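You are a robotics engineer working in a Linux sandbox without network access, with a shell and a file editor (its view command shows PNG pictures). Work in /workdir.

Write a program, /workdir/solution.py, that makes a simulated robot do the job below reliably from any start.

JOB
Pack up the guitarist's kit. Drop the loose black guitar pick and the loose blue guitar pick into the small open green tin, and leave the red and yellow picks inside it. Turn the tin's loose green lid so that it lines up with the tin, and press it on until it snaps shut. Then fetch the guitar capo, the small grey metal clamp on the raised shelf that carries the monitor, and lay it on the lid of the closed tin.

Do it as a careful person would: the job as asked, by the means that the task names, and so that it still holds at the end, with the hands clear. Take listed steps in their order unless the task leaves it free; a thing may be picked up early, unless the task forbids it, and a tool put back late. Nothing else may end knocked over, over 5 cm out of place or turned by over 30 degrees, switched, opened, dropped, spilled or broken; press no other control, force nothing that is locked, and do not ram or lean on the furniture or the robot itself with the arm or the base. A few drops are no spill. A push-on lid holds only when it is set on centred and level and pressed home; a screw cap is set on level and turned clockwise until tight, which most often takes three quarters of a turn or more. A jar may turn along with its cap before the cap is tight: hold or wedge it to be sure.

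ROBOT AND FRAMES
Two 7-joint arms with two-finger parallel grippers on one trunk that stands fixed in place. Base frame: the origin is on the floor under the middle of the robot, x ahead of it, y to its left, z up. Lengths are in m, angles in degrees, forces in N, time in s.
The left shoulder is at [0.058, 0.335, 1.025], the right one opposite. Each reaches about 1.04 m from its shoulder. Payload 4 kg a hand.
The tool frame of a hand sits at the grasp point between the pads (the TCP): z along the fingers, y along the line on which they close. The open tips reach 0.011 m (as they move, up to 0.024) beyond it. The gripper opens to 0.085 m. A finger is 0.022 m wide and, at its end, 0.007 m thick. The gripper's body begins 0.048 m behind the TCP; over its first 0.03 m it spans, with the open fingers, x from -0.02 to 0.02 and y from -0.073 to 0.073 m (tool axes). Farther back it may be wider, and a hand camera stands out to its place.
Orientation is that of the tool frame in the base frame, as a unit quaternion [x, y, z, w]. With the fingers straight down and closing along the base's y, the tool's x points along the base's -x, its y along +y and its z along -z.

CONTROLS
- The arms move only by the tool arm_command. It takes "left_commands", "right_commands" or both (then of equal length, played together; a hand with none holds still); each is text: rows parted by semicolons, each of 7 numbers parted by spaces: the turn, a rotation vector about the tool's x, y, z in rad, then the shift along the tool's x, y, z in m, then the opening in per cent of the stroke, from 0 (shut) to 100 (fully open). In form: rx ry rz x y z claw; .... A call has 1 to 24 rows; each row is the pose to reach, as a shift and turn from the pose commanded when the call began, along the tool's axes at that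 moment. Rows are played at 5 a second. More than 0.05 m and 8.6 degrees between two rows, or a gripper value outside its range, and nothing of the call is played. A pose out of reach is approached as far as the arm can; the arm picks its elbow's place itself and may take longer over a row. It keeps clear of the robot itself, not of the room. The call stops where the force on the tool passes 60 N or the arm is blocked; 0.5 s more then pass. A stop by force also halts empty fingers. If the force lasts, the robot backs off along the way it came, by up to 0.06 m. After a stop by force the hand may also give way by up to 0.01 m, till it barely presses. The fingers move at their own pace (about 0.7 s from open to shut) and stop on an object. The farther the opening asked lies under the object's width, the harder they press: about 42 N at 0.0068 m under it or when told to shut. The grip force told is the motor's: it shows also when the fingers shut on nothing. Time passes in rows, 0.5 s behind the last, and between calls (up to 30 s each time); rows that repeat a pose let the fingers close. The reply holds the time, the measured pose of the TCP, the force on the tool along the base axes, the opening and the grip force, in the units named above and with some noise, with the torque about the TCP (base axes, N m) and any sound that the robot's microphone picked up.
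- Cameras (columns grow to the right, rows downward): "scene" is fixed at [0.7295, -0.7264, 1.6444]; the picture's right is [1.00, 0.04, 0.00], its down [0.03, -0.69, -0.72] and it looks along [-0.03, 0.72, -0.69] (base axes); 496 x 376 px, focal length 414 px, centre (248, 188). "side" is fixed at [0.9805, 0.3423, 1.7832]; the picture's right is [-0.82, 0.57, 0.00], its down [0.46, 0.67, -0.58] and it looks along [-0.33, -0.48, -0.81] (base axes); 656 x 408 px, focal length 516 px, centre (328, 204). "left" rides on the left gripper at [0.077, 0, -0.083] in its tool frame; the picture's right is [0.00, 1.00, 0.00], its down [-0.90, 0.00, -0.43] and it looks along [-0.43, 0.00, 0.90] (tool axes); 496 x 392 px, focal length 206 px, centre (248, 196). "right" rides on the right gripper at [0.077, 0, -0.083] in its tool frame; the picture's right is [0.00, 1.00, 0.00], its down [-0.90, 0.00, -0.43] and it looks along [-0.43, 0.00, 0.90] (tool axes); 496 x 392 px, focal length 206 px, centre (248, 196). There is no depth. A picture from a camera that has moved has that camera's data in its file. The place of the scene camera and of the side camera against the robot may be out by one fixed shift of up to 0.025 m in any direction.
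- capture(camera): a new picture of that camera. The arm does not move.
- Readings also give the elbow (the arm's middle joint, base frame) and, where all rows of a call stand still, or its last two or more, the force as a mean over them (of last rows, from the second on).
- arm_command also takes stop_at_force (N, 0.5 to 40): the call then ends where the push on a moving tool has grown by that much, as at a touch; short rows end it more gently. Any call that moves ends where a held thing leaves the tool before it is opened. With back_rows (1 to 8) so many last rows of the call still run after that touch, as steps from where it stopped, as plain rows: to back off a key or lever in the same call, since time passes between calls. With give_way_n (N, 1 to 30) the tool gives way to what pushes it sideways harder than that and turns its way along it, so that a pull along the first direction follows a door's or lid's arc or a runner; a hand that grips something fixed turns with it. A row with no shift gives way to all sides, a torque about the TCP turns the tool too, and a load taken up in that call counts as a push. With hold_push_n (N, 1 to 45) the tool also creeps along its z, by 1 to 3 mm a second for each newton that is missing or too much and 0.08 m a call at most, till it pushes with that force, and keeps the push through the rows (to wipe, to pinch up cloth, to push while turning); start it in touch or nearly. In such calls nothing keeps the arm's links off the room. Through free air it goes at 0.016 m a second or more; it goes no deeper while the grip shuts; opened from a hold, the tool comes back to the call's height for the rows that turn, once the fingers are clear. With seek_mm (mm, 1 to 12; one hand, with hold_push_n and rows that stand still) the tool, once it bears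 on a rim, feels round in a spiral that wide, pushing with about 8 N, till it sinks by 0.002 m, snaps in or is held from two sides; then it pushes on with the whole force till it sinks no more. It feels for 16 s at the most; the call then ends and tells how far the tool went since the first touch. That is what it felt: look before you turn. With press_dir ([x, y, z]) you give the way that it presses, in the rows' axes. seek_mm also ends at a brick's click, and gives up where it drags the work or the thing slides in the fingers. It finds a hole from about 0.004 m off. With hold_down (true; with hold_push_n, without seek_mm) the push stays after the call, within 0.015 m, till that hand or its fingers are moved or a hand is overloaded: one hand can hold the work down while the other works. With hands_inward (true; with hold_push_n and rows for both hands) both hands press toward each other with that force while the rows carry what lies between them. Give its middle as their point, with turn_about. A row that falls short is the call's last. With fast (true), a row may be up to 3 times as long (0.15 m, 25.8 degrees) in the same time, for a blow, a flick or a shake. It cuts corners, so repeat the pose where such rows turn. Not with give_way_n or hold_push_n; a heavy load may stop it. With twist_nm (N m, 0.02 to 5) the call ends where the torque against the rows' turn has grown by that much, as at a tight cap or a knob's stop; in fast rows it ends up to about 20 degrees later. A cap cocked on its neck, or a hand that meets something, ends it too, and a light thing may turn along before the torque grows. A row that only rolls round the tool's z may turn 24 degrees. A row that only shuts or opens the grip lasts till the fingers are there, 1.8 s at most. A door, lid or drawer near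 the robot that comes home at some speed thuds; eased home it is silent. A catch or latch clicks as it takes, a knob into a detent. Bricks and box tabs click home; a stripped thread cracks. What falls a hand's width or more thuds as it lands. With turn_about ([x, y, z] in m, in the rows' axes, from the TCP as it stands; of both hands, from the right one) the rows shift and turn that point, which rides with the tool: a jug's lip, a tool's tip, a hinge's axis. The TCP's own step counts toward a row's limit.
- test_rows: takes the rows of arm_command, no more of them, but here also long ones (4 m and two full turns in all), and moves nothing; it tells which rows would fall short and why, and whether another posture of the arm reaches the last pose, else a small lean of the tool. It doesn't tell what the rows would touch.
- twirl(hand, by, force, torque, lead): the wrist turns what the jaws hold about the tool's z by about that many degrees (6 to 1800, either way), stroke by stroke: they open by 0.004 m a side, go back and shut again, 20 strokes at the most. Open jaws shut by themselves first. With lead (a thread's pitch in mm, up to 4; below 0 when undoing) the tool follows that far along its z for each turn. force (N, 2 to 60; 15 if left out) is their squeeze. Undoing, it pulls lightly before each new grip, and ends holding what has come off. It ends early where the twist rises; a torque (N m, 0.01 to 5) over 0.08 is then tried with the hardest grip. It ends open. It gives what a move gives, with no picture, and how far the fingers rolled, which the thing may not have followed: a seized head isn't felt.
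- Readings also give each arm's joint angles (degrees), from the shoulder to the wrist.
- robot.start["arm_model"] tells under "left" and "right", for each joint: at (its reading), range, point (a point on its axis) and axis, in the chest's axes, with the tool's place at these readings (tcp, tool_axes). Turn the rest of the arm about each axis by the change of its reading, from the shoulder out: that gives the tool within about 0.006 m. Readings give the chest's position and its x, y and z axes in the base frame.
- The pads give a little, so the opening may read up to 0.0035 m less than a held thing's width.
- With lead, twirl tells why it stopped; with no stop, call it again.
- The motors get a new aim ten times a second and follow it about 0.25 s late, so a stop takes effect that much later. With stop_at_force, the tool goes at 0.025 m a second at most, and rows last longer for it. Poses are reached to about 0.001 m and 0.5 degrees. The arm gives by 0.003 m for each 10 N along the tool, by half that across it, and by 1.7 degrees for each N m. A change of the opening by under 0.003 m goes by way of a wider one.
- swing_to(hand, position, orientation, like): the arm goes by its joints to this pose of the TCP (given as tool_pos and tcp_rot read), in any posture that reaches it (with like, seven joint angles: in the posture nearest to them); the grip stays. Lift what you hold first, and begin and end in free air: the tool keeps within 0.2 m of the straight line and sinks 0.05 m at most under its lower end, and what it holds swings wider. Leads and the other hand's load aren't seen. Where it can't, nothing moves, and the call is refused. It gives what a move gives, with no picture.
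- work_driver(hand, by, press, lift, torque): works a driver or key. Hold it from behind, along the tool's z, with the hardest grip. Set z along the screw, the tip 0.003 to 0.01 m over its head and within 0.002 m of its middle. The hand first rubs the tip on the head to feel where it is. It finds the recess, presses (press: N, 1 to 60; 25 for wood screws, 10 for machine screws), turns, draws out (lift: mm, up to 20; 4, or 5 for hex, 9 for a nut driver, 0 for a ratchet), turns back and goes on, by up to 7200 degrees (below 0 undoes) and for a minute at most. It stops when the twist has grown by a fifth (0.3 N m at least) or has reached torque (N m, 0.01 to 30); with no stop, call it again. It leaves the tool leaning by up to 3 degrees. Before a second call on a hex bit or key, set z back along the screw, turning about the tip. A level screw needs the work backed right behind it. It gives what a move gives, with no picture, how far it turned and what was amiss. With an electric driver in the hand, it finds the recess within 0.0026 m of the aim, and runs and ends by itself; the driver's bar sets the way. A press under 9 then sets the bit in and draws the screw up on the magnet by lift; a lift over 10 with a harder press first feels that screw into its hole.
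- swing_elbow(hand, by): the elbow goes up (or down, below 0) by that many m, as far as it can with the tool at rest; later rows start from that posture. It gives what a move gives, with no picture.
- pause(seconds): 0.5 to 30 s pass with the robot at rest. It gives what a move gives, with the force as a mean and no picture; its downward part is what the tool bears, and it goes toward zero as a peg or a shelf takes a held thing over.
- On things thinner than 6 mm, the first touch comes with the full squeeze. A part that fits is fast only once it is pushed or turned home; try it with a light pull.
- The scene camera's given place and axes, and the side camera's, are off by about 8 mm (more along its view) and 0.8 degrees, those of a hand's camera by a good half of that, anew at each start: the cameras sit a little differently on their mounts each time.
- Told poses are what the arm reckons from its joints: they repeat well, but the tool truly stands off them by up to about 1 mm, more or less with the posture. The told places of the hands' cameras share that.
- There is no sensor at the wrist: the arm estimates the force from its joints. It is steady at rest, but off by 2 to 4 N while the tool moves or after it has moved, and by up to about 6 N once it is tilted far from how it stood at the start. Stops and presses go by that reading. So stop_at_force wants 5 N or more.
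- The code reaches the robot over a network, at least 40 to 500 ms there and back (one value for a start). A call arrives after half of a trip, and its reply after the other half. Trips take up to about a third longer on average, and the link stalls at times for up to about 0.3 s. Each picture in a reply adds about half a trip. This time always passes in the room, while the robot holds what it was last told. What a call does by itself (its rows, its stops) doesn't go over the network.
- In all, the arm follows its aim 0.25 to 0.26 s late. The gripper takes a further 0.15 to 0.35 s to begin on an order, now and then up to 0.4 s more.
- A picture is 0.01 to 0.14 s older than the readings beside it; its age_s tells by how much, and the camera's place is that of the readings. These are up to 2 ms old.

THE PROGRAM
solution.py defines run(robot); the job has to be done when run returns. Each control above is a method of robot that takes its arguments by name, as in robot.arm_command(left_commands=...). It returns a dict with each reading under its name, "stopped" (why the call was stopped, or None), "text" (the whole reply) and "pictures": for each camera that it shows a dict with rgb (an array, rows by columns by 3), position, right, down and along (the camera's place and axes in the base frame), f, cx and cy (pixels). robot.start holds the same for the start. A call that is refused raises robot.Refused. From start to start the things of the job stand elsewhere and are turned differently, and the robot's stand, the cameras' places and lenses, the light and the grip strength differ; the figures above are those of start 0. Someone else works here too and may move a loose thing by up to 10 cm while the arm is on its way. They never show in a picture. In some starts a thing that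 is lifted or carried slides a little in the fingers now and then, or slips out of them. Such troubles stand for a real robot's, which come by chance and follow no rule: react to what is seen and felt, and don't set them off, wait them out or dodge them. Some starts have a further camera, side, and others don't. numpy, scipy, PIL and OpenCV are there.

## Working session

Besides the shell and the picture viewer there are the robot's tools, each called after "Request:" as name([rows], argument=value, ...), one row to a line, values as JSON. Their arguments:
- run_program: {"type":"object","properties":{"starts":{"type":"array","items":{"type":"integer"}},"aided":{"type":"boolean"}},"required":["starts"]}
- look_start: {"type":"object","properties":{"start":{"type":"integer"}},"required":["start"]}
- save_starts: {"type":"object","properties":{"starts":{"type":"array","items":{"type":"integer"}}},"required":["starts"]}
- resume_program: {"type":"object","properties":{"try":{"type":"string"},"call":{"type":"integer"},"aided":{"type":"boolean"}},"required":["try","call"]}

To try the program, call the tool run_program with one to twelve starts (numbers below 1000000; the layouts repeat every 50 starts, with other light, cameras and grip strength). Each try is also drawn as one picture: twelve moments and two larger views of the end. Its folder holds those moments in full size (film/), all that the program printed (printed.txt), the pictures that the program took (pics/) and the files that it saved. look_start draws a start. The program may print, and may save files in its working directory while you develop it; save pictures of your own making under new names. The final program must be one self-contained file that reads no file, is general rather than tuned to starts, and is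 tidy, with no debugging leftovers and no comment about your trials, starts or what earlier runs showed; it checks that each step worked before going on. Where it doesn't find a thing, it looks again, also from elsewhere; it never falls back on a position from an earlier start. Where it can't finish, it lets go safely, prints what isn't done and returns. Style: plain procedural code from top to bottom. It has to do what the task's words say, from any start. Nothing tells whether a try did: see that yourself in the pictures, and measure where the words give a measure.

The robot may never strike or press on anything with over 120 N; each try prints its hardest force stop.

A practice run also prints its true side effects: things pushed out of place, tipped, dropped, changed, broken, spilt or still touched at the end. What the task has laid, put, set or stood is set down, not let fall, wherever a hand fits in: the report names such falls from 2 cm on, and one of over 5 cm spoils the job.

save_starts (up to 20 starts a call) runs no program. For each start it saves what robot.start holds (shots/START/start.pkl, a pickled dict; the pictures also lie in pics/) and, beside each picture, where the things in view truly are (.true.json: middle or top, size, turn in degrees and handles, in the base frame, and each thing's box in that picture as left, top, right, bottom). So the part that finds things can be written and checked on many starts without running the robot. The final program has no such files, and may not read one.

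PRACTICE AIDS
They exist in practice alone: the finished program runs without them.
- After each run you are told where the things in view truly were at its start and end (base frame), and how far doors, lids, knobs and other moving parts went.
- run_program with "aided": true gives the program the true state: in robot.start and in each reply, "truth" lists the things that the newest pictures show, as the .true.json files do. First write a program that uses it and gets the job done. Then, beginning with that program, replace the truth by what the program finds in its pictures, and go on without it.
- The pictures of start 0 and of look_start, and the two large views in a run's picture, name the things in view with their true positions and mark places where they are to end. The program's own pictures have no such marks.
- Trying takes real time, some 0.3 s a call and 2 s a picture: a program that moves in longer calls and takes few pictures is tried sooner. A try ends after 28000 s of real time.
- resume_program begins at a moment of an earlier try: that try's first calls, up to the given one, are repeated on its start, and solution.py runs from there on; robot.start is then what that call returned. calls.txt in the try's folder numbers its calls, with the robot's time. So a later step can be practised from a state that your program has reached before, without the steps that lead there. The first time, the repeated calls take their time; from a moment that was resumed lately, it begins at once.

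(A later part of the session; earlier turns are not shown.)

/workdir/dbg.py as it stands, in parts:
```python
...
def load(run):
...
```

Request:
run_program(starts=[152,154,155,162,163,182,184,186,188,153,127,170], aided=true)

```text
start 152: the program ran to its end; ended at 192 s after 97 calls; force stops 0; side effects: none; picture: runs/071_start152/film.png
truly, at the start (base frame, m): guitar pick middle [0.536, -0.061, 0.821], turned 127.0 degrees; pick tin middle [0.82, 0.108, 0.83], turned -32.0 degrees; guitar pick middle [0.746, -0.056, 0.821], turned -87.0 degrees; guitar capo middle [0.988, -0.308, 0.987], turned -93.0 degrees; tin lid middle [0.63, 0.2, 0.824], turned -90.0 degrees
truly, at the end (base frame, m): guitar pick middle [0.827, 0.111, 0.826], turned 163.0 degrees; pick tin middle [0.827, 0.109, 0.83], turned -33.0 degrees; guitar pick middle [0.826, 0.109, 0.827], turned -17.0 degrees; guitar capo middle [0.827, 0.11, 0.852], turned -70.0 degrees; tin lid middle [0.827, 0.109, 0.838], turned -33.0 degrees; gel wrist rest middle [0.596, -0.61, 0.828]; keypad zero key middle [0.71, -0.472, 0.827], slid to -0.0 (shut 0.0, open 0.002); forward arrow key middle [0.71, -0.44, 0.827], slid to -0.0 (shut 0.0, open 0.002); pop filter middle [0.378, -0.865, 1.02], turned to -0.0 degrees (shut 0.0, open -60.0); keypad dot key middle [0.71, -0.499, 0.827], slid to -0.0 (shut 0.0, open 0.002); down arrow key middle [0.71, -0.421, 0.827], slid to -0.0 (shut 0.0, open 0.002); back arrow key middle [0.71, -0.403, 0.827], slid to -0.0 (shut 0.0, open 0.002); second ctrl key middle [0.71, -0.376, 0.827], slid to -0.0 (shut 0.0, open 0.002); keypad enter key middle [0.719, -0.517, 0.827], slid to -0.0 (shut 0.0, open 0.002); keypad one key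 middle [0.728, -0.462, 0.827], slid to -0.0 (shut 0.0, open 0.002); keypad two key middle [0.728, -0.481, 0.827], slid to -0.0 (shut 0.0, open 0.002)
truly, parts that move: forward arrow key slides from 0 (shut) to 2 (open) mm: -0 at the start, -0 to -0 on the way, -0 at the end; keypad zero key slides from 0 (shut) to 2 (open) mm: -0 at the start, -0 to -0 on the way, -0 at the end; down arrow key slides from 0 (shut) to 2 (open) mm: -0 at the start, -0 to -0 on the way, -0 at the end; back arrow key slides from 0 (shut) to 2 (open) mm: -0 at the start, -0 to -0 on the way, -0 at the end; keypad dot key slides from 0 (shut) to 2 (open) mm: -0 at the start, -0 to -0 on the way, -0 at the end; second ctrl key slides from 0 (shut) to 2 (open) mm: -0 at the start, -0 to -0 on the way, -0 at the end; pop filter turns from 0 (shut) to -60 (open) degrees: -0 at the start, -0 to -0 on the way, -0 at the end; second fn key slides from 0 (shut) to 2 (open) mm: -0 at the start, -0 to -0 on the way, -0 at the end
Done.

start 154: the program ran to its end; ended at 211 s after 116 calls; force stops 0; side effects: none; picture: runs/071_start154/film.png
truly, at the start (base frame, m): guitar pick middle [0.593, -0.007, 0.821], turned 127.0 degrees; pick tin middle [0.766, 0.043, 0.83], turned 180.0 degrees; guitar pick middle [0.581, 0.055, 0.821], turned -40.0 degrees; guitar capo middle [0.988, -0.258, 0.987], turned -93.0 degrees; tin lid middle [0.63, 0.25, 0.824], turned -90.0 degrees; space key middle [0.71, -0.193, 0.827], slid to -0.0 (shut 0.0, open 0.002); alt key middle [0.71, -0.127, 0.827], slid to -0.0 (shut 0.0, open 0.002); second alt key middle [0.71, -0.259, 0.827], slid to -0.0 (shut 0.0, open 0.002); fn key middle [0.71, -0.104, 0.827], slid to -0.0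 (shut 0.0, open 0.002); menu key middle [0.71, -0.282, 0.827], slid to -0.0 (shut 0.0, open 0.002); ctrl key middle [0.71, -0.078, 0.827], slid to -0.0 (shut 0.0, open 0.002); letter b key middle [0.728, -0.188, 0.827], slid to -0.0 (shut 0.0, open 0.002); letter v key middle [0.728, -0.17, 0.827], slid to -0.0 (shut 0.0, open 0.002); letter n key middle [0.728, -0.207, 0.827], slid to -0.0 (shut 0.0, open 0.002); letter c key middle [0.728, -0.152, 0.827], slid to -0.0 (shut 0.0, open 0.002)
truly, at the end (base frame, m): guitar pick middle [0.76, 0.045, 0.826], turned 150.0 degrees; pick tin middle [0.761, 0.046, 0.83], turned 173.0 degrees; guitar pick middle [0.761, 0.044, 0.827], turned -29.0 degrees; guitar capo middle [0.766, 0.052, 0.852], turned -69.0 degrees; tin lid middle [0.761, 0.046, 0.838], turned -7.0 degrees; gel wrist rest middle [0.596, -0.56, 0.828]; pop filter middle [0.378, -0.815, 1.02], turned to -0.0 degrees (shut 0.0, open -60.0); keypad dot key middle [0.71, -0.449, 0.827], slid to -0.0 (shut 0.0, open 0.002); keypad zero key middle [0.71, -0.422, 0.827], slid to -0.0 (shut 0.0, open 0.002); forward arrow key middle [0.71, -0.39, 0.827], slid to -0.0 (shut 0.0, open 0.002); keypad enter key middle [0.719, -0.467, 0.827], slid to -0.0 (shut 0.0, open 0.002); down arrow key middle [0.71, -0.371, 0.827], slid to -0.0 (shut 0.0, open 0.002); back arrow key middle [0.71, -0.353, 0.827], slid to -0.0 (shut 0.0, open 0.002); keypad three key middle [0.728, -0.449, 0.827], slid to -0.0 (shut 0.0, open 0.002); keypad two key middle [0.728, -0.431, 0.827], slid to -0.0 (shut 0.0, open 0.002); keypad one key middle [0.728, -0.412, 0.827], slid to -0.0 (shut 0.0, open 0.002)
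truly, parts that move: space key slides from 0 (shut) to 2 (open) mm: -0 at the start, -0 to -0 on the way, -0 at the end; alt key slides from 0 (shut) to 2 (open) mm: -0 at the start, -0 to -0 on the way, -0 at the end; second alt key slides from 0 (shut) to 2 (open) mm: -0 at the start, -0 to -0 on the way, -0 at the end; fn key slides from 0 (shut) to 2 (open) mm: -0 at the start, -0 to -0 on the way, -0 at the end; menu key slides from 0 (shut) to 2 (open) mm: -0 at the start, -0 to -0 on the way, -0 at the end; ctrl key slides from 0 (shut) to 2 (open) mm: -0 at the start, -0 to -0 on the way, -0 at the end; letter b key slides from 0 (shut) to 2 (open) mm: -0 at the start, -0 to -0 on the way, -0 at the end; letter v key slides from 0 (shut) to 2 (open) mm: -0 at the start, -0 to -0 on the way, -0 at the end
Done.

start 155: the program ran to its end; ended at 232 s after 107 calls; force stops 0; side effects: none; picture: runs/071_start155/film.png
truly, at the start (base frame, m): guitar pick middle [0.523, -0.075, 0.821], turned -90.0 degrees; pick tin middle [0.79, -0.012, 0.83], turned -30.0 degrees; guitar pick middle [0.785, 0.122, 0.821], turned 137.0 degrees; guitar capo middle [0.988, -0.308, 0.987], turned -93.0 degrees; tin lid middle [0.63, 0.2, 0.824], turned -90.0 degrees
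truly, at the end (base frame, m): guitar pick middle [0.794, -0.016, 0.826], turned -28.0 degrees; pick tin middle [0.795, -0.016, 0.83], turned -30.0 degrees; guitar pick middle [0.795, -0.015, 0.827], turned 154.0 degrees; guitar capo middle [0.797, -0.013, 0.852], turned -80.0 degrees; tin lid middle [0.795, -0.016, 0.838], turned -30.0 degrees; gel wrist rest middle [0.596, -0.61, 0.828]; keypad zero key middle [0.71, -0.472, 0.827], slid to -0.0 (shut 0.0, open 0.002); pop filter middle [0.378, -0.865, 1.02], turned to -0.0 degrees (shut 0.0, open -60.0); forward arrow key middle [0.71, -0.44, 0.827], slid to -0.0 (shut 0.0, open 0.002); keypad dot key middle [0.71, -0.499, 0.827], slid to -0.0 (shut 0.0, open 0.002); down arrow key middle [0.71, -0.421, 0.827], slid to -0.0 (shut 0.0, open 0.002); back arrow key middle [0.71, -0.403, 0.827], slid to -0.0 (shut 0.0, open 0.002); second ctrl key middle [0.71, -0.376, 0.827], slid to -0.0 (shut 0.0, open 0.002); keypad enter key middle [0.719, -0.517, 0.827], slid to -0.0 (shut 0.0, open 0.002); second fn key middle [0.71, -0.353, 0.827], slid to -0.0 (shut 0.0, open 0.002); keypad one key middle [0.728, -0.462, 0.827], slid to -0.0 (shut 0.0, open 0.002)
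truly, parts that move: forward arrow key slides from 0 (shut) to 2 (open) mm: -0 at the start, -0 to -0 on the way, -0 at the end; keypad zero key slides from 0 (shut) to 2 (open) mm: -0 at the start, -0 to -0 on the way, -0 at the end; down arrow key slides from 0 (shut) to 2 (open) mm: -0 at the start, -0 to -0 on the way, -0 at the end; back arrow key slides from 0 (shut) to 2 (open) mm: -0 at the start, -0 to -0 on the way, -0 at the end; second ctrl key slides from 0 (shut) to 2 (open) mm: -0 at the start, -0 to -0 on the way, -0 at the end; pop filter turns from 0 (shut) to -60 (open) degrees: -0 at the start, -0 to -0 on the way, -0 at the end; second fn key slides from 0 (shut) to 2 (open) mm: -0 at the start, -0 to -0 on the way, -0 at the end; keypad enter key slides from 0 (shut) to 2 (open) mm: -0 at the start, -0 to -0 on the way, -0 at the end
Done.

start 162: the program ran to its end; ended at 268 s after 137 calls; force stops 0; side effects: none; picture: runs/071_start162/film.png
truly, at the start (base frame, m): guitar pick middle [0.629, 0.037, 0.821], turned -67.0 degrees; pick tin middle [0.808, 0.072, 0.83], turned -103.0 degrees; guitar pick middle [0.798, -0.064, 0.821], turned 59.0 degrees; guitar capo middle [0.988, -0.308, 0.987], turned -93.0 degrees; tin lid middle [0.63, 0.2, 0.824], turned -90.0 degrees
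truly, at the end (base frame, m): guitar pick middle [0.817, 0.068, 0.825], turned -11.0 degrees; pick tin middle [0.812, 0.067, 0.83], turned -104.0 degrees; guitar pick middle [0.812, 0.067, 0.826], turned 30.0 degrees; guitar capo middle [0.812, 0.071, 0.852], turned -49.0 degrees; tin lid middle [0.812, 0.067, 0.838], turned -104.0 degrees; gel wrist rest middle [0.596, -0.61, 0.828]; pop filter middle [0.378, -0.865, 1.02], turned to -0.0 degrees (shut 0.0, open -60.0); keypad zero key middle [0.71, -0.472, 0.827], slid to -0.0 (shut 0.0, open 0.002); second ctrl key middle [0.71, -0.376, 0.827], slid to -0.0 (shut 0.0, open 0.002); keypad enter key middle [0.719, -0.517, 0.827], slid to -0.0 (shut 0.0, open 0.002); second fn key middle [0.71, -0.353, 0.827], slid to -0.0 (shut 0.0, open 0.002); up arrow key middle [0.728, -0.421, 0.827], slid to -0.0 (shut 0.0, open 0.002); menu key middle [0.71, -0.332, 0.827], slid to -0.0 (shut 0.0, open 0.002); second shift key middle [0.728, -0.364, 0.827], slid to -0.0 (shut 0.0, open 0.002); instant print middle [0.825, 0.472, 0.981], turned -86.0 degrees; second alt key middle [0.71, -0.309, 0.827], slid to -0.0 (shut 0.0, open 0.002)
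truly, parts that move: keypad zero key slides from 0 (shut) to 2 (open) mm: -0 at the start, -0 to -0 on the way, -0 at the end; keypad dot key slides from 0 (shut) to 2 (open) mm: -0 at the start, -0 to -0 on the way, -0 at the end; second ctrl key slides from 0 (shut) to 2 (open) mm: -0 at the start, -0 to -0 on the way, -0 at the end; pop filter turns from 0 (shut) to -60 (open) degrees: -0 at the start, -0 to -0 on the way, -0 at the end; second fn key slides from 0 (shut) to 2 (open) mm: -0 at the start, -0 to -0 on the way, -0 at the end; keypad enter key slides from 0 (shut) to 2 (open) mm: -0 at the start, -0 to -0 on the way, -0 at the end; up arrow key slides from 0 (shut) to 2 (open) mm: -0 at the start, -0 to -0 on the way, -0 at the end; menu key slides from 0 (shut) to 2 (open) mm: -0 at the start, -0 to -0 on the way, -0 at the end
Done.

start 163: the program ran to its end; ended at 197 s after 107 calls; force stops 0; side effects: none; picture: runs/071_start163/film.png
truly, at the start (base frame, m): guitar pick middle [0.731, -0.128, 0.821], turned -126.0 degrees; pick tin middle [0.825, 0.004, 0.83], turned 95.0 degrees; guitar pick middle [0.83, 0.061, 0.821], turned 98.0 degrees; guitar capo middle [0.988, -0.358, 0.987], turned -93.0 degrees; tin lid middle [0.63, 0.15, 0.824], turned -90.0 degrees; ctrl key middle [0.71, -0.178, 0.827], slid to -0.0 (shut 0.0, open 0.002); fn key middle [0.71, -0.204, 0.827], slid to -0.0 (shut 0.0, open 0.002); alt key middle [0.71, -0.227, 0.827], slid to -0.0 (shut 0.0, open 0.002); shift key middle [0.728, -0.185, 0.827], slid to -0.0 (shut 0.0, open 0.002); letter z key middle [0.728, -0.215, 0.827], slid to -0.0 (shut 0.0, open 0.002); space key middle [0.71, -0.293, 0.827], slid to -0.0 (shut 0.0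, open 0.002)
truly, at the end (base frame, m): guitar pick middle [0.831, -0.002, 0.825], turned -156.0 degrees; pick tin middle [0.83, -0.003, 0.83], turned 96.0 degrees; guitar pick middle [0.836, -0.002, 0.827], turned 90.0 degrees; guitar capo middle [0.835, 0.0, 0.852], turned -60.0 degrees; tin lid middle [0.83, -0.003, 0.838], turned -84.0 degrees; gel wrist rest middle [0.596, -0.66, 0.828]; second ctrl key middle [0.71, -0.426, 0.827], slid to -0.0 (shut 0.0, open 0.002); keypad zero key middle [0.71, -0.522, 0.827], slid to -0.0 (shut 0.0, open 0.002); second alt key middle [0.71, -0.359, 0.827], slid to -0.0 (shut 0.0, open 0.002); second shift key middle [0.728, -0.414, 0.827], slid to -0.0 (shut 0.0, open 0.002); keypad enter key middle [0.719, -0.567, 0.827], slid to -0.0 (shut 0.0, open 0.002); dot key middle [0.728, -0.361, 0.827], slid to -0.0 (shut 0.0, open 0.002); comma key middle [0.728, -0.343, 0.827], slid to -0.0 (shut 0.0, open 0.002); enter key middle [0.746, -0.419, 0.827], slid to -0.0 (shut 0.0, open 0.002); instant print middle [0.825, 0.422, 0.981], turned -86.0 degrees; space key middle [0.71, -0.293, 0.827], slid to -0.0 (shut 0.0, open 0.002)
truly, parts that move: ctrl key slides from 0 (shut) to 2 (open) mm: -0 at the start, -0 to -0 on the way, -0 at the end; fn key slides from 0 (shut) to 2 (open) mm: -0 at the start, -0 to -0 on the way, -0 at the end; alt key slides from 0 (shut) to 2 (open) mm: -0 at the start, -0 to -0 on the way, -0 at the end; shift key slides from 0 (shut) to 2 (open) mm: -0 at the start, -0 to -0 on the way, -0 at the end; letter z key slides from 0 (shut) to 2 (open) mm: -0 at the start, -0 to -0 on the way, -0 at the end; space key slides from 0 (shut) to 2 (open) mm: -0 at the start, -0 to -0 on the way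, -0 at the end; back arrow key slides from 0 (shut) to 2 (open) mm: -0 at the start, -0 to -0 on the way, -0 at the end; down arrow key slides from 0 (shut) to 2 (open) mm: -0 at the start, -0 to -0 on the way, -0 at the end
Done.

start 182: the program ran to its end; ended at 235 s after 107 calls; force stops 0; side effects: none; picture: runs/071_start182/film.png
truly, at the start (base frame, m): guitar pick middle [0.792, 0.025, 0.821], turned -164.0 degrees; pick tin middle [0.784, 0.123, 0.83], turned 22.0 degrees; guitar pick middle [0.551, 0.373, 0.821], turned -163.0 degrees; guitar capo middle [0.988, -0.258, 0.987], turned -93.0 degrees; tin lid middle [0.63, 0.25, 0.824], turned -90.0 degrees
truly, at the end (base frame, m): guitar pick middle [0.787, 0.121, 0.826], turned -148.0 degrees; pick tin middle [0.789, 0.121, 0.83], turned 22.0 degrees; guitar pick middle [0.787, 0.12, 0.827], turned 163.0 degrees; guitar capo middle [0.789, 0.124, 0.852], turned -69.0 degrees; tin lid middle [0.789, 0.121, 0.838], turned -158.0 degrees; gel wrist rest middle [0.596, -0.56, 0.828]; pop filter middle [0.378, -0.815, 1.02], turned to -0.0 degrees (shut 0.0, open -60.0); instant print middle [0.825, 0.522, 0.981], turned -86.0 degrees
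truly, parts that move: pop filter turns from 0 (shut) to -60 (open) degrees: -0 at the start, -0 to -0 on the way, -0 at the end; keypad dot key slides from 0 (shut) to 2 (open) mm: -0 at the start, -0 to -0 on the way, -0 at the end; keypad zero key slides from 0 (shut) to 2 (open) mm: -0 at the start, -0 to -0 on the way, -0 at the end; forward arrow key slides from 0 (shut) to 2 (open) mm: -0 at the start, -0 to -0 on the way, -0 at the end; down arrow key slides from 0 (shut) to 2 (open) mm: -0 at the start, -0 to -0 on the way, -0 at the end; keypad enter key slides from 0 (shut) to 2 (open) mm: -0 at the start, -0 to -0 on the way, -0 at the end; back arrow key slides from 0 (shut) to 2 (open) mm: -0 at the start, -0 to -0 on the way, -0 at the end; keypad one key slides from 0 (shut) to 2 (open) mm: -0 at the start, -0 to -0 on the way, -0 at the end
Done.

start 184: the program ran to its end; ended at 239 s after 107 calls; force stops 0; side effects: none; picture: runs/071_start184/film.png
truly, at the start (base frame, m): guitar pick middle [0.771, 0.065, 0.821], turned -106.0 degrees; pick tin middle [0.768, 0.001, 0.83], turned -170.0 degrees; guitar pick middle [0.813, 0.296, 0.821], turned 80.0 degrees; guitar capo middle [0.988, -0.308, 0.987], turned -93.0 degrees; tin lid middle [0.63, 0.2, 0.824], turned -90.0 degrees
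truly, at the end (base frame, m): guitar pick middle [0.775, -0.004, 0.826], turned -155.0 degrees; pick tin middle [0.776, -0.004, 0.83], turned -171.0 degrees; guitar pick middle [0.775, -0.003, 0.827], turned -14.0 degrees; guitar capo middle [0.782, -0.002, 0.853], turned -79.0 degrees; tin lid middle [0.776, -0.005, 0.839], turned -171.0 degrees; gel wrist rest middle [0.596, -0.61, 0.828]; keypad zero key middle [0.71, -0.472, 0.827], slid to -0.0 (shut 0.0, open 0.002); pop filter middle [0.378, -0.865, 1.02], turned to -0.0 degrees (shut 0.0, open -60.0); second ctrl key middle [0.71, -0.376, 0.827], slid to -0.0 (shut 0.0, open 0.002); keypad enter key middle [0.719, -0.517, 0.827], slid to -0.0 (shut 0.0, open 0.002); second fn key middle [0.71, -0.353, 0.827], slid to -0.0 (shut 0.0, open 0.002); menu key middle [0.71, -0.332, 0.827], slid to -0.0 (shut 0.0, open 0.002); second shift key middle [0.728, -0.364, 0.827], slid to -0.0 (shut 0.0, open 0.002); second alt key middle [0.71, -0.309, 0.827], slid to -0.0 (shut 0.0, open 0.002); instant print middle [0.825, 0.472, 0.981], turned -86.0 degrees; slash key middle [0.728, -0.33, 0.827], slid to -0.0 (shut 0.0, open 0.002)
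truly, parts that move: forward arrow key slides from 0 (shut) to 2 (open) mm: -0 at the start, -0 to -0 on the way, -0 at the end; keypad zero key slides from 0 (shut) to 2 (open) mm: -0 at the start, -0 to -0 on the way, -0 at the end; down arrow key slides from 0 (shut) to 2 (open) mm: -0 at the start, -0 to -0 on the way, -0 at the end; back arrow key slides from 0 (shut) to 2 (open) mm: -0 at the start, -0 to -0 on the way, -0 at the end; second ctrl key slides from 0 (shut) to 2 (open) mm: -0 at the start, -0 to -0 on the way, -0 at the end; pop filter turns from 0 (shut) to -60 (open) degrees: -0 at the start, -0 to -0 on the way, -0 at the end; second fn key slides from 0 (shut) to 2 (open) mm: -0 at the start, -0 to -0 on the way, -0 at the end; keypad enter key slides from 0 (shut) to 2 (open) mm: -0 at the start, -0 to -0 on the way, -0 at the end
Done.

start 186: the program ran to its end; ended at 180 s after 98 calls; force stops 0; side effects: none; picture: runs/071_start186/film.png
truly, at the start (base frame, m): guitar pick middle [0.617, 0.154, 0.821], turned -124.0 degrees; pick tin middle [0.771, 0.192, 0.83], turned 101.0 degrees; guitar pick middle [0.646, 0.321, 0.821], turned -31.0 degrees; guitar capo middle [0.988, -0.258, 0.987], turned -93.0 degrees; tin lid middle [0.63, 0.25, 0.824], turned -90.0 degrees; ctrl key middle [0.71, -0.078, 0.827], slid to -0.0 (shut 0.0, open 0.002); fn key middle [0.71, -0.104, 0.827], slid to -0.0 (shut 0.0, open 0.002); alt key middle [0.71, -0.127, 0.827], slid to -0.0 (shut 0.0, open 0.002); shift key middle [0.728, -0.085, 0.827], slid to -0.0 (shut 0.0, open 0.002); letter z key middle [0.728, -0.115, 0.827], slid to -0.0 (shut 0.0, open 0.002); letter x key middle [0.728, -0.133, 0.827], slid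 to -0.0 (shut 0.0, open 0.002); space key middle [0.71, -0.193, 0.827], slid to -0.0 (shut 0.0, open 0.002); letter c key middle [0.728, -0.152, 0.827], slid to -0.0 (shut 0.0, open 0.002); caps key middle [0.747, -0.081, 0.827], slid to -0.0 (shut 0.0, open 0.002); letter v key middle [0.728, -0.17, 0.827], slid to -0.0 (shut 0.0, open 0.002); letter a key middle [0.747, -0.106, 0.827], slid to -0.0 (shut 0.0, open 0.002)
truly, at the end (base frame, m): guitar pick middle [0.777, 0.187, 0.825], turned -143.0 degrees; pick tin middle [0.776, 0.186, 0.83], turned 101.0 degrees; guitar capo middle [0.776, 0.19, 0.852], turned -40.0 degrees; tin lid middle [0.776, 0.186, 0.838], turned -79.0 degrees; gel wrist rest middle [0.596, -0.56, 0.828]; pop filter middle [0.378, -0.815, 1.02], turned to -0.0 degrees (shut 0.0, open -60.0); keypad dot key middle [0.71, -0.449, 0.827], slid to -0.0 (shut 0.0, open 0.002); keypad zero key middle [0.71, -0.422, 0.827], slid to -0.0 (shut 0.0, open 0.002); forward arrow key middle [0.71, -0.39, 0.827], slid to -0.0 (shut 0.0, open 0.002); keypad enter key middle [0.719, -0.467, 0.827], slid to -0.0 (shut 0.0, open 0.002); down arrow key middle [0.71, -0.371, 0.827], slid to -0.0 (shut 0.0, open 0.002); back arrow key middle [0.71, -0.353, 0.827], slid to -0.0 (shut 0.0, open 0.002); keypad three key middle [0.728, -0.449, 0.827], slid to -0.0 (shut 0.0, open 0.002); keypad two key middle [0.728, -0.431, 0.827], slid to -0.0 (shut 0.0, open 0.002); keypad one key middle [0.728, -0.412, 0.827], slid to -0.0 (shut 0.0, open 0.002); second ctrl key middle [0.71, -0.326, 0.827], slid to -0.0 (shut 0.0, open 0.002)
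truly, parts that move: ctrl key slides from 0 (shut) to 2 (open) mm: -0 at the start, -0 to -0 on the way, -0 at the end; fn key slides from 0 (shut) to 2 (open) mm: -0 at the start, -0 to -0 on the way, -0 at the end; alt key slides from 0 (shut) to 2 (open) mm: -0 at the start, -0 to -0 on the way, -0 at the end; shift key slides from 0 (shut) to 2 (open) mm: -0 at the start, -0 to -0 on the way, -0 at the end; letter z key slides from 0 (shut) to 2 (open) mm: -0 at the start, -0 to -0 on the way, -0 at the end; letter x key slides from 0 (shut) to 2 (open) mm: -0 at the start, -0 to -0 on the way, -0 at the end; space key slides from 0 (shut) to 2 (open) mm: -0 at the start, -0 to -0 on the way, -0 at the end; letter c key slides from 0 (shut) to 2 (open) mm: -0 at the start, -0 to -0 on the way, -0 at the end
Done.

start 188: the program ran to its end; ended at 260 s after 140 calls; force stops 0; side effects: none; picture: runs/071_start188/film.png
truly, at the start (base frame, m): guitar pick middle [0.646, -0.024, 0.821], turned 84.0 degrees; pick tin middle [0.809, -0.03, 0.83], turned -176.0 degrees; guitar pick middle [0.869, 0.281, 0.821], turned 162.0 degrees; guitar capo middle [0.988, -0.308, 0.987], turned -93.0 degrees; tin lid middle [0.63, 0.2, 0.824], turned -90.0 degrees; space key middle [0.71, -0.243, 0.827], slid to -0.0 (shut 0.0, open 0.002); alt key middle [0.71, -0.177, 0.827], slid to -0.0 (shut 0.0, open 0.002); fn key middle [0.71, -0.154, 0.827], slid to -0.0 (shut 0.0, open 0.002)
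truly, at the end (base frame, m): guitar pick middle [0.797, -0.035, 0.826], turned 39.0 degrees; pick tin middle [0.797, -0.035, 0.83], turned -162.0 degrees; guitar pick middle [0.796, -0.034, 0.827], turned 168.0 degrees; guitar capo middle [0.803, -0.034, 0.853], turned -69.0 degrees; tin lid middle [0.798, -0.035, 0.839], turned -162.0 degrees; gel wrist rest middle [0.596, -0.61, 0.828]; pop filter middle [0.378, -0.865, 1.02], turned to -0.0 degrees (shut 0.0, open -60.0); second ctrl key middle [0.71, -0.376, 0.827], slid to -0.0 (shut 0.0, open 0.002); second fn key middle [0.71, -0.353, 0.827], slid to -0.0 (shut 0.0, open 0.002); menu key middle [0.71, -0.332, 0.827], slid to -0.0 (shut 0.0, open 0.002); second shift key middle [0.728, -0.364, 0.827], slid to -0.0 (shut 0.0, open 0.002); second alt key middle [0.71, -0.309, 0.827], slid to -0.0 (shut 0.0, open 0.002); instant print middle [0.825, 0.472, 0.981], turned -86.0 degrees; slash key middle [0.728, -0.33, 0.827], slid to -0.0 (shut 0.0, open 0.002)
truly, parts that move: space key slides from 0 (shut) to 2 (open) mm: -0 at the start, -0 to -0 on the way, -0 at the end; alt key slides from 0 (shut) to 2 (open) mm: -0 at the start, -0 to -0 on the way, -0 at the end; fn key slides from 0 (shut) to 2 (open) mm: -0 at the start, -0 to -0 on the way, -0 at the end; forward arrow key slides from 0 (shut) to 2 (open) mm: -0 at the start, -0 to -0 on the way, -0 at the end; down arrow key slides from 0 (shut) to 2 (open) mm: -0 at the start, -0 to -0 on the way, -0 at the end; back arrow key slides from 0 (shut) to 2 (open) mm: -0 at the start, -0 to -0 on the way, -0 at the end; second ctrl key slides from 0 (shut) to 2 (open) mm: -0 at the start, -0 to -0 on the way, -0 at the end; pop filter turns from 0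 (shut) to -60 (open) degrees: -0 at the start, -0 to -0 on the way, -0 at the end
Done.

start 153: the program ran to its end; ended at 203 s after 101 calls; force stops 0; side effects: none; picture: runs/071_start153/film.png
truly, at the start (base frame, m): guitar pick middle [0.754, 0.016, 0.821], turned -174.0 degrees; pick tin middle [0.737, -0.06, 0.83], turned 130.0 degrees; guitar pick middle [0.657, 0.281, 0.821], turned 22.0 degrees; guitar capo middle [0.988, -0.358, 0.987], turned -93.0 degrees; tin lid middle [0.63, 0.15, 0.824], turned -90.0 degrees
truly, at the end (base frame, m): guitar pick middle [0.747, -0.056, 0.826], turned 136.0 degrees; pick tin middle [0.743, -0.061, 0.83], turned 130.0 degrees; guitar pick middle [0.741, -0.06, 0.826], turned -30.0 degrees; guitar capo middle [0.746, -0.06, 0.852], turned -80.0 degrees; tin lid middle [0.743, -0.061, 0.838], turned -50.0 degrees; gel wrist rest middle [0.596, -0.66, 0.828]; back arrow key middle [0.71, -0.453, 0.827], slid to -0.0 (shut 0.0, open 0.002); down arrow key middle [0.71, -0.471, 0.827], slid to -0.0 (shut 0.0, open 0.002); forward arrow key middle [0.71, -0.49, 0.827], slid to -0.0 (shut 0.0, open 0.002); second ctrl key middle [0.71, -0.426, 0.827], slid to -0.0 (shut 0.0, open 0.002); second fn key middle [0.71, -0.403, 0.827], slid to -0.0 (shut 0.0, open 0.002); keypad zero key middle [0.71, -0.522, 0.827], slid to -0.0 (shut 0.0, open 0.002); menu key middle [0.71, -0.382, 0.827], slid to -0.0 (shut 0.0, open 0.002); keypad dot key middle [0.71, -0.549, 0.827], slid to -0.0 (shut 0.0, open 0.002); second alt key middle [0.71, -0.359, 0.827], slid to -0.0 (shut 0.0, open 0.002); up arrow key middle [0.728, -0.471, 0.827], slid to -0.0 (shut 0.0, open 0.002)
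truly, parts that move: back arrow key slides from 0 (shut) to 2 (open) mm: -0 at the start, -0 to -0 on the way, -0 at the end; second ctrl key slides from 0 (shut) to 2 (open) mm: -0 at the start, -0 to -0 on the way, -0 at the end; down arrow key slides from 0 (shut) to 2 (open) mm: -0 at the start, -0 to -0 on the way, -0 at the end; forward arrow key slides from 0 (shut) to 2 (open) mm: -0 at the start, -0 to -0 on the way, -0 at the end; second fn key slides from 0 (shut) to 2 (open) mm: -0 at the start, -0 to -0 on the way, -0 at the end; menu key slides from 0 (shut) to 2 (open) mm: -0 at the start, -0 to -0 on the way, -0 at the end; keypad zero key slides from 0 (shut) to 2 (open) mm: -0 at the start, -0 to -0 on the way, -0 at the end; second alt key slides from 0 (shut) to 2 (open) mm: -0 at the start, -0 to -0 on the way, -0 at the end
Done.

start 127: the program ran to its end; ended at 188 s after 107 calls; force stops 0; side effects: none; picture: runs/071_start127/film.png
truly, at the start (base frame, m): guitar pick middle [0.808, -0.057, 0.821], turned -62.0 degrees; pick tin middle [0.634, 0.3, 0.83], turned -125.0 degrees; guitar pick middle [0.54, 0.082, 0.821], turned 88.0 degrees; guitar capo middle [0.988, -0.308, 0.987], turned -93.0 degrees; tin lid middle [0.63, 0.2, 0.824], turned -90.0 degrees
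truly, at the end (base frame, m): guitar pick middle [0.64, 0.301, 0.825], turned -2.0 degrees; pick tin middle [0.642, 0.303, 0.83], turned -124.0 degrees; guitar pick middle [0.643, 0.303, 0.826], turned 178.0 degrees; guitar capo middle [0.643, 0.306, 0.852], turned -40.0 degrees; tin lid middle [0.642, 0.303, 0.838], turned -124.0 degrees; gel wrist rest middle [0.596, -0.61, 0.828]; guitar pick middle [0.627, 0.311, 0.825], turned -34.0 degrees; guitar pick middle [0.656, 0.291, 0.825], turned -34.0 degrees; keypad zero key middle [0.71, -0.472, 0.827], slid to -0.0 (shut 0.0, open 0.002); pop filter middle [0.378, -0.865, 1.02], turned to -0.0 degrees (shut 0.0, open -60.0); keypad dot key middle [0.71, -0.499, 0.827], slid to -0.0 (shut 0.0, open 0.002); second ctrl key middle [0.71, -0.376, 0.827], slid to -0.0 (shut 0.0, open 0.002); second fn key middle [0.71, -0.353, 0.827], slid to -0.0 (shut 0.0, open 0.002); menu key middle [0.71, -0.332, 0.827], slid to -0.0 (shut 0.0, open 0.002); second shift key middle [0.728, -0.364, 0.827], slid to -0.0 (shut 0.0, open 0.002); second alt key middle [0.71, -0.309, 0.827], slid to -0.0 (shut 0.0, open 0.002)
truly, parts that move: keypad zero key slides from 0 (shut) to 2 (open) mm: -0 at the start, -0 to -0 on the way, -0 at the end; keypad dot key slides from 0 (shut) to 2 (open) mm: -0 at the start, -0 to -0 on the way, -0 at the end; second ctrl key slides from 0 (shut) to 2 (open) mm: -0 at the start, -0 to -0 on the way, -0 at the end; pop filter turns from 0 (shut) to -60 (open) degrees: -0 at the start, -0 to -0 on the way, -0 at the end; keypad enter key slides from 0 (shut) to 2 (open) mm: -0 at the start, -0 to -0 on the way, -0 at the end; menu key slides from 0 (shut) to 2 (open) mm: -0 at the start, -0 to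 -0 on the way, -0 at the end; second shift key slides from 0 (shut) to 2 (open) mm: -0 at the start, -0 to -0 on the way, -0 at the end; second alt key slides from 0 (shut) to 2 (open) mm: -0 at the start, -0 to -0 on the way, -0 at the end
Done.

start 170: the program ran to its end; ended at 209 s after 122 calls; force stops 0; side effects: none; picture: runs/071_start170/film.png
truly, at the start (base frame, m): guitar pick middle [0.693, -0.114, 0.821], turned -68.0 degrees; pick tin middle [0.749, 0.109, 0.83], turned 19.0 degrees; guitar pick middle [0.701, 0.288, 0.821], turned 111.0 degrees; guitar capo middle [0.988, -0.358, 0.987], turned -93.0 degrees; tin lid middle [0.63, 0.15, 0.824], turned -90.0 degrees
truly, at the end (base frame, m): guitar pick middle [0.76, 0.107, 0.826], turned -16.0 degrees; pick tin middle [0.759, 0.107, 0.83], turned 19.0 degrees; guitar pick middle [0.756, 0.106, 0.827], turned 161.0 degrees; guitar capo middle [0.759, 0.111, 0.853], turned -69.0 degrees; tin lid middle [0.759, 0.107, 0.839], turned -161.0 degrees; gel wrist rest middle [0.596, -0.66, 0.828]; second shift key middle [0.728, -0.414, 0.827], slid to -0.0 (shut 0.0, open 0.002); keypad enter key middle [0.719, -0.567, 0.827], slid to -0.0 (shut 0.0, open 0.002); instant print middle [0.825, 0.422, 0.981], turned -86.0 degrees; enter key middle [0.746, -0.419, 0.827], slid to -0.0 (shut 0.0, open 0.002); space key middle [0.71, -0.293, 0.827], slid to -0.0 (shut 0.0, open 0.002)
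truly, parts that move: second ctrl key slides from 0 (shut) to 2 (open) mm: -0 at the start, -0 to -0 on the way, -0 at the end; forward arrow key slides from 0 (shut) to 2 (open) mm: -0 at the start, -0 to -0 on the way, -0 at the end; menu key slides from 0 (shut) to 2 (open) mm: -0 at the start, -0 to -0 on the way, -0 at the end; keypad zero key slides from 0 (shut) to 2 (open) mm: -0 at the start, -0 to -0 on the way, -0 at the end; second alt key slides from 0 (shut) to 2 (open) mm: -0 at the start, -0 to -0 on the way, -0 at the end; keypad dot key slides from 0 (shut) to 2 (open) mm: -0 at the start, -0 to -0 on the way, -0 at the end; up arrow key slides from 0 (shut) to 2 (open) mm: -0 at the start, -0 to -0 on the way, -0 at the end; second shift key slides from 0 (shut) to 2 (open) mm: -0 at the start, -0 to -0 on the way, -0 at the end
Done.
```

```bash
cd /workdir; ./sm.py '071*'; grep -h "INTIN\|CARRIED" runs/071_start186/trace.txt; grep -n LOOK runs/071_start186/trace.txt | sed -n 7,16p | tr '\n' ' '; python3 - <<'E'
import pickle
L=pickle.load(open('/workdir/runs/071_start186/log.pkl','rb'))
for i in (13,14,15,len(L)-1):
    print(i,L[i]['tag'],[(t['name'],t['centre']) for t in L[i]['truth'] if 'pick' in t['name']])
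E
```

```text
071_start127 t=188 looks 22 pbla- pbla+ c+ pblu+ c+ L snap+ S:capo C laid+ | Done.
071_start152 t=191 looks 20 pbla+ c+ pblu+ c+ L snap+ S:capo C laid+ | Done.
071_start153 t=199 looks 20 pbla+ c+ pblu+ c+ L snap+ S:capo C laid+ | Done.
071_start154 t=211 looks 24 pbla- pbla+ c+ pblu+ c+ L0 N L snap+ S:capo C C laid+ | Done.
071_start155 t=232 looks 21 pbla- pbla+ c+ pblu+ c+ L snap+ S:capo C laid+ | Done.
071_start162 t=268 looks 26 pbla+ c- pbla+ c- pblu- pblu- pblu+ c+ L snap+ S:capo C laid+ | Done.
071_start163 t=197 looks 22 pbla+ c+ pblu- pblu+ c+ L snap+ S:capo C C laid+ | Done.
071_start170 t=206 looks 24 pbla+ c+ pblu- pblu- pblu- pblu+ c+ L snap+ S:capo C laid+ | Done.
071_start182 t=235 looks 22 pbla- pbla+ c+ pblu+ c- L snap+ S:capo C laid+ | Done.
071_start184 t=239 looks 22 pbla- pbla- pbla+ c+ pblu+ c+ L snap+ S:capo C laid+ | Done.
071_start186 t=174 looks 20 pbla+ c+ pblu+ c+ L snap+ S:capo C laid+ | Done.
071_start188 t=260 looks 28 pbla+ c- pbla+ c+ pblu+ c+ L0 N L S:lid L snap+ S:capo C laid+ | Done.
CARRIED black True
INTIN [(0.83, 'black')]
CARRIED blue True
INTIN [(0.5, 'black'), (0.82, 'blue')]
26:LOOK 6 right pinch 36:LOOK 7 right bring_to_tin 45:LOOK 8 right stow_pick 52:LOOK 9 left pinch 63:LOOK 10 left bring_to_tin 71:LOOK 11 left stow_pick 76:LOOK 12 left inspect 81:LOOK 13 left inspect 88:LOOK 14 left bring_lid 103:LOOK 15 left inspect 13 inspect [('guitar pick', [0.772, 0.192, 0.825]), ('pick tin', [0.771, 0.191, 0.83]), ('guitar pick', [0.77, 0.191, 0.826]), ('guitar pick', [0.752, 0.189, 0.825]), ('guitar pick', [0.788, 0.196, 0.825])]
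14 bring_lid [('guitar pick', [0.772, 0.192, 0.825]), ('pick tin', [0.771, 0.191, 0.83]), ('guitar pick', [0.77, 0.191, 0.826]), ('guitar pick', [0.752, 0.189, 0.825]), ('guitar pick', [0.788, 0.196, 0.825])]
15 inspect [('guitar pick', [0.777, 0.187, 0.825]), ('pick tin', [0.776, 0.186, 0.83]), ('guitar pick', [0.774, 0.186, 0.826]), ('guitar pick', [0.757, 0.184, 0.825]), ('guitar pick', [0.793, 0.191, 0.825])]
19 lay_capo [('guitar pick', [0.777, 0.187, 0.825]), ('pick tin', [0.776, 0.186, 0.83]), ('guitar pick', [0.775, 0.186, 0.826]), ('guitar pick', [0.757, 0.184, 0.825]), ('guitar pick', [0.793, 0.191, 0.825])]
```

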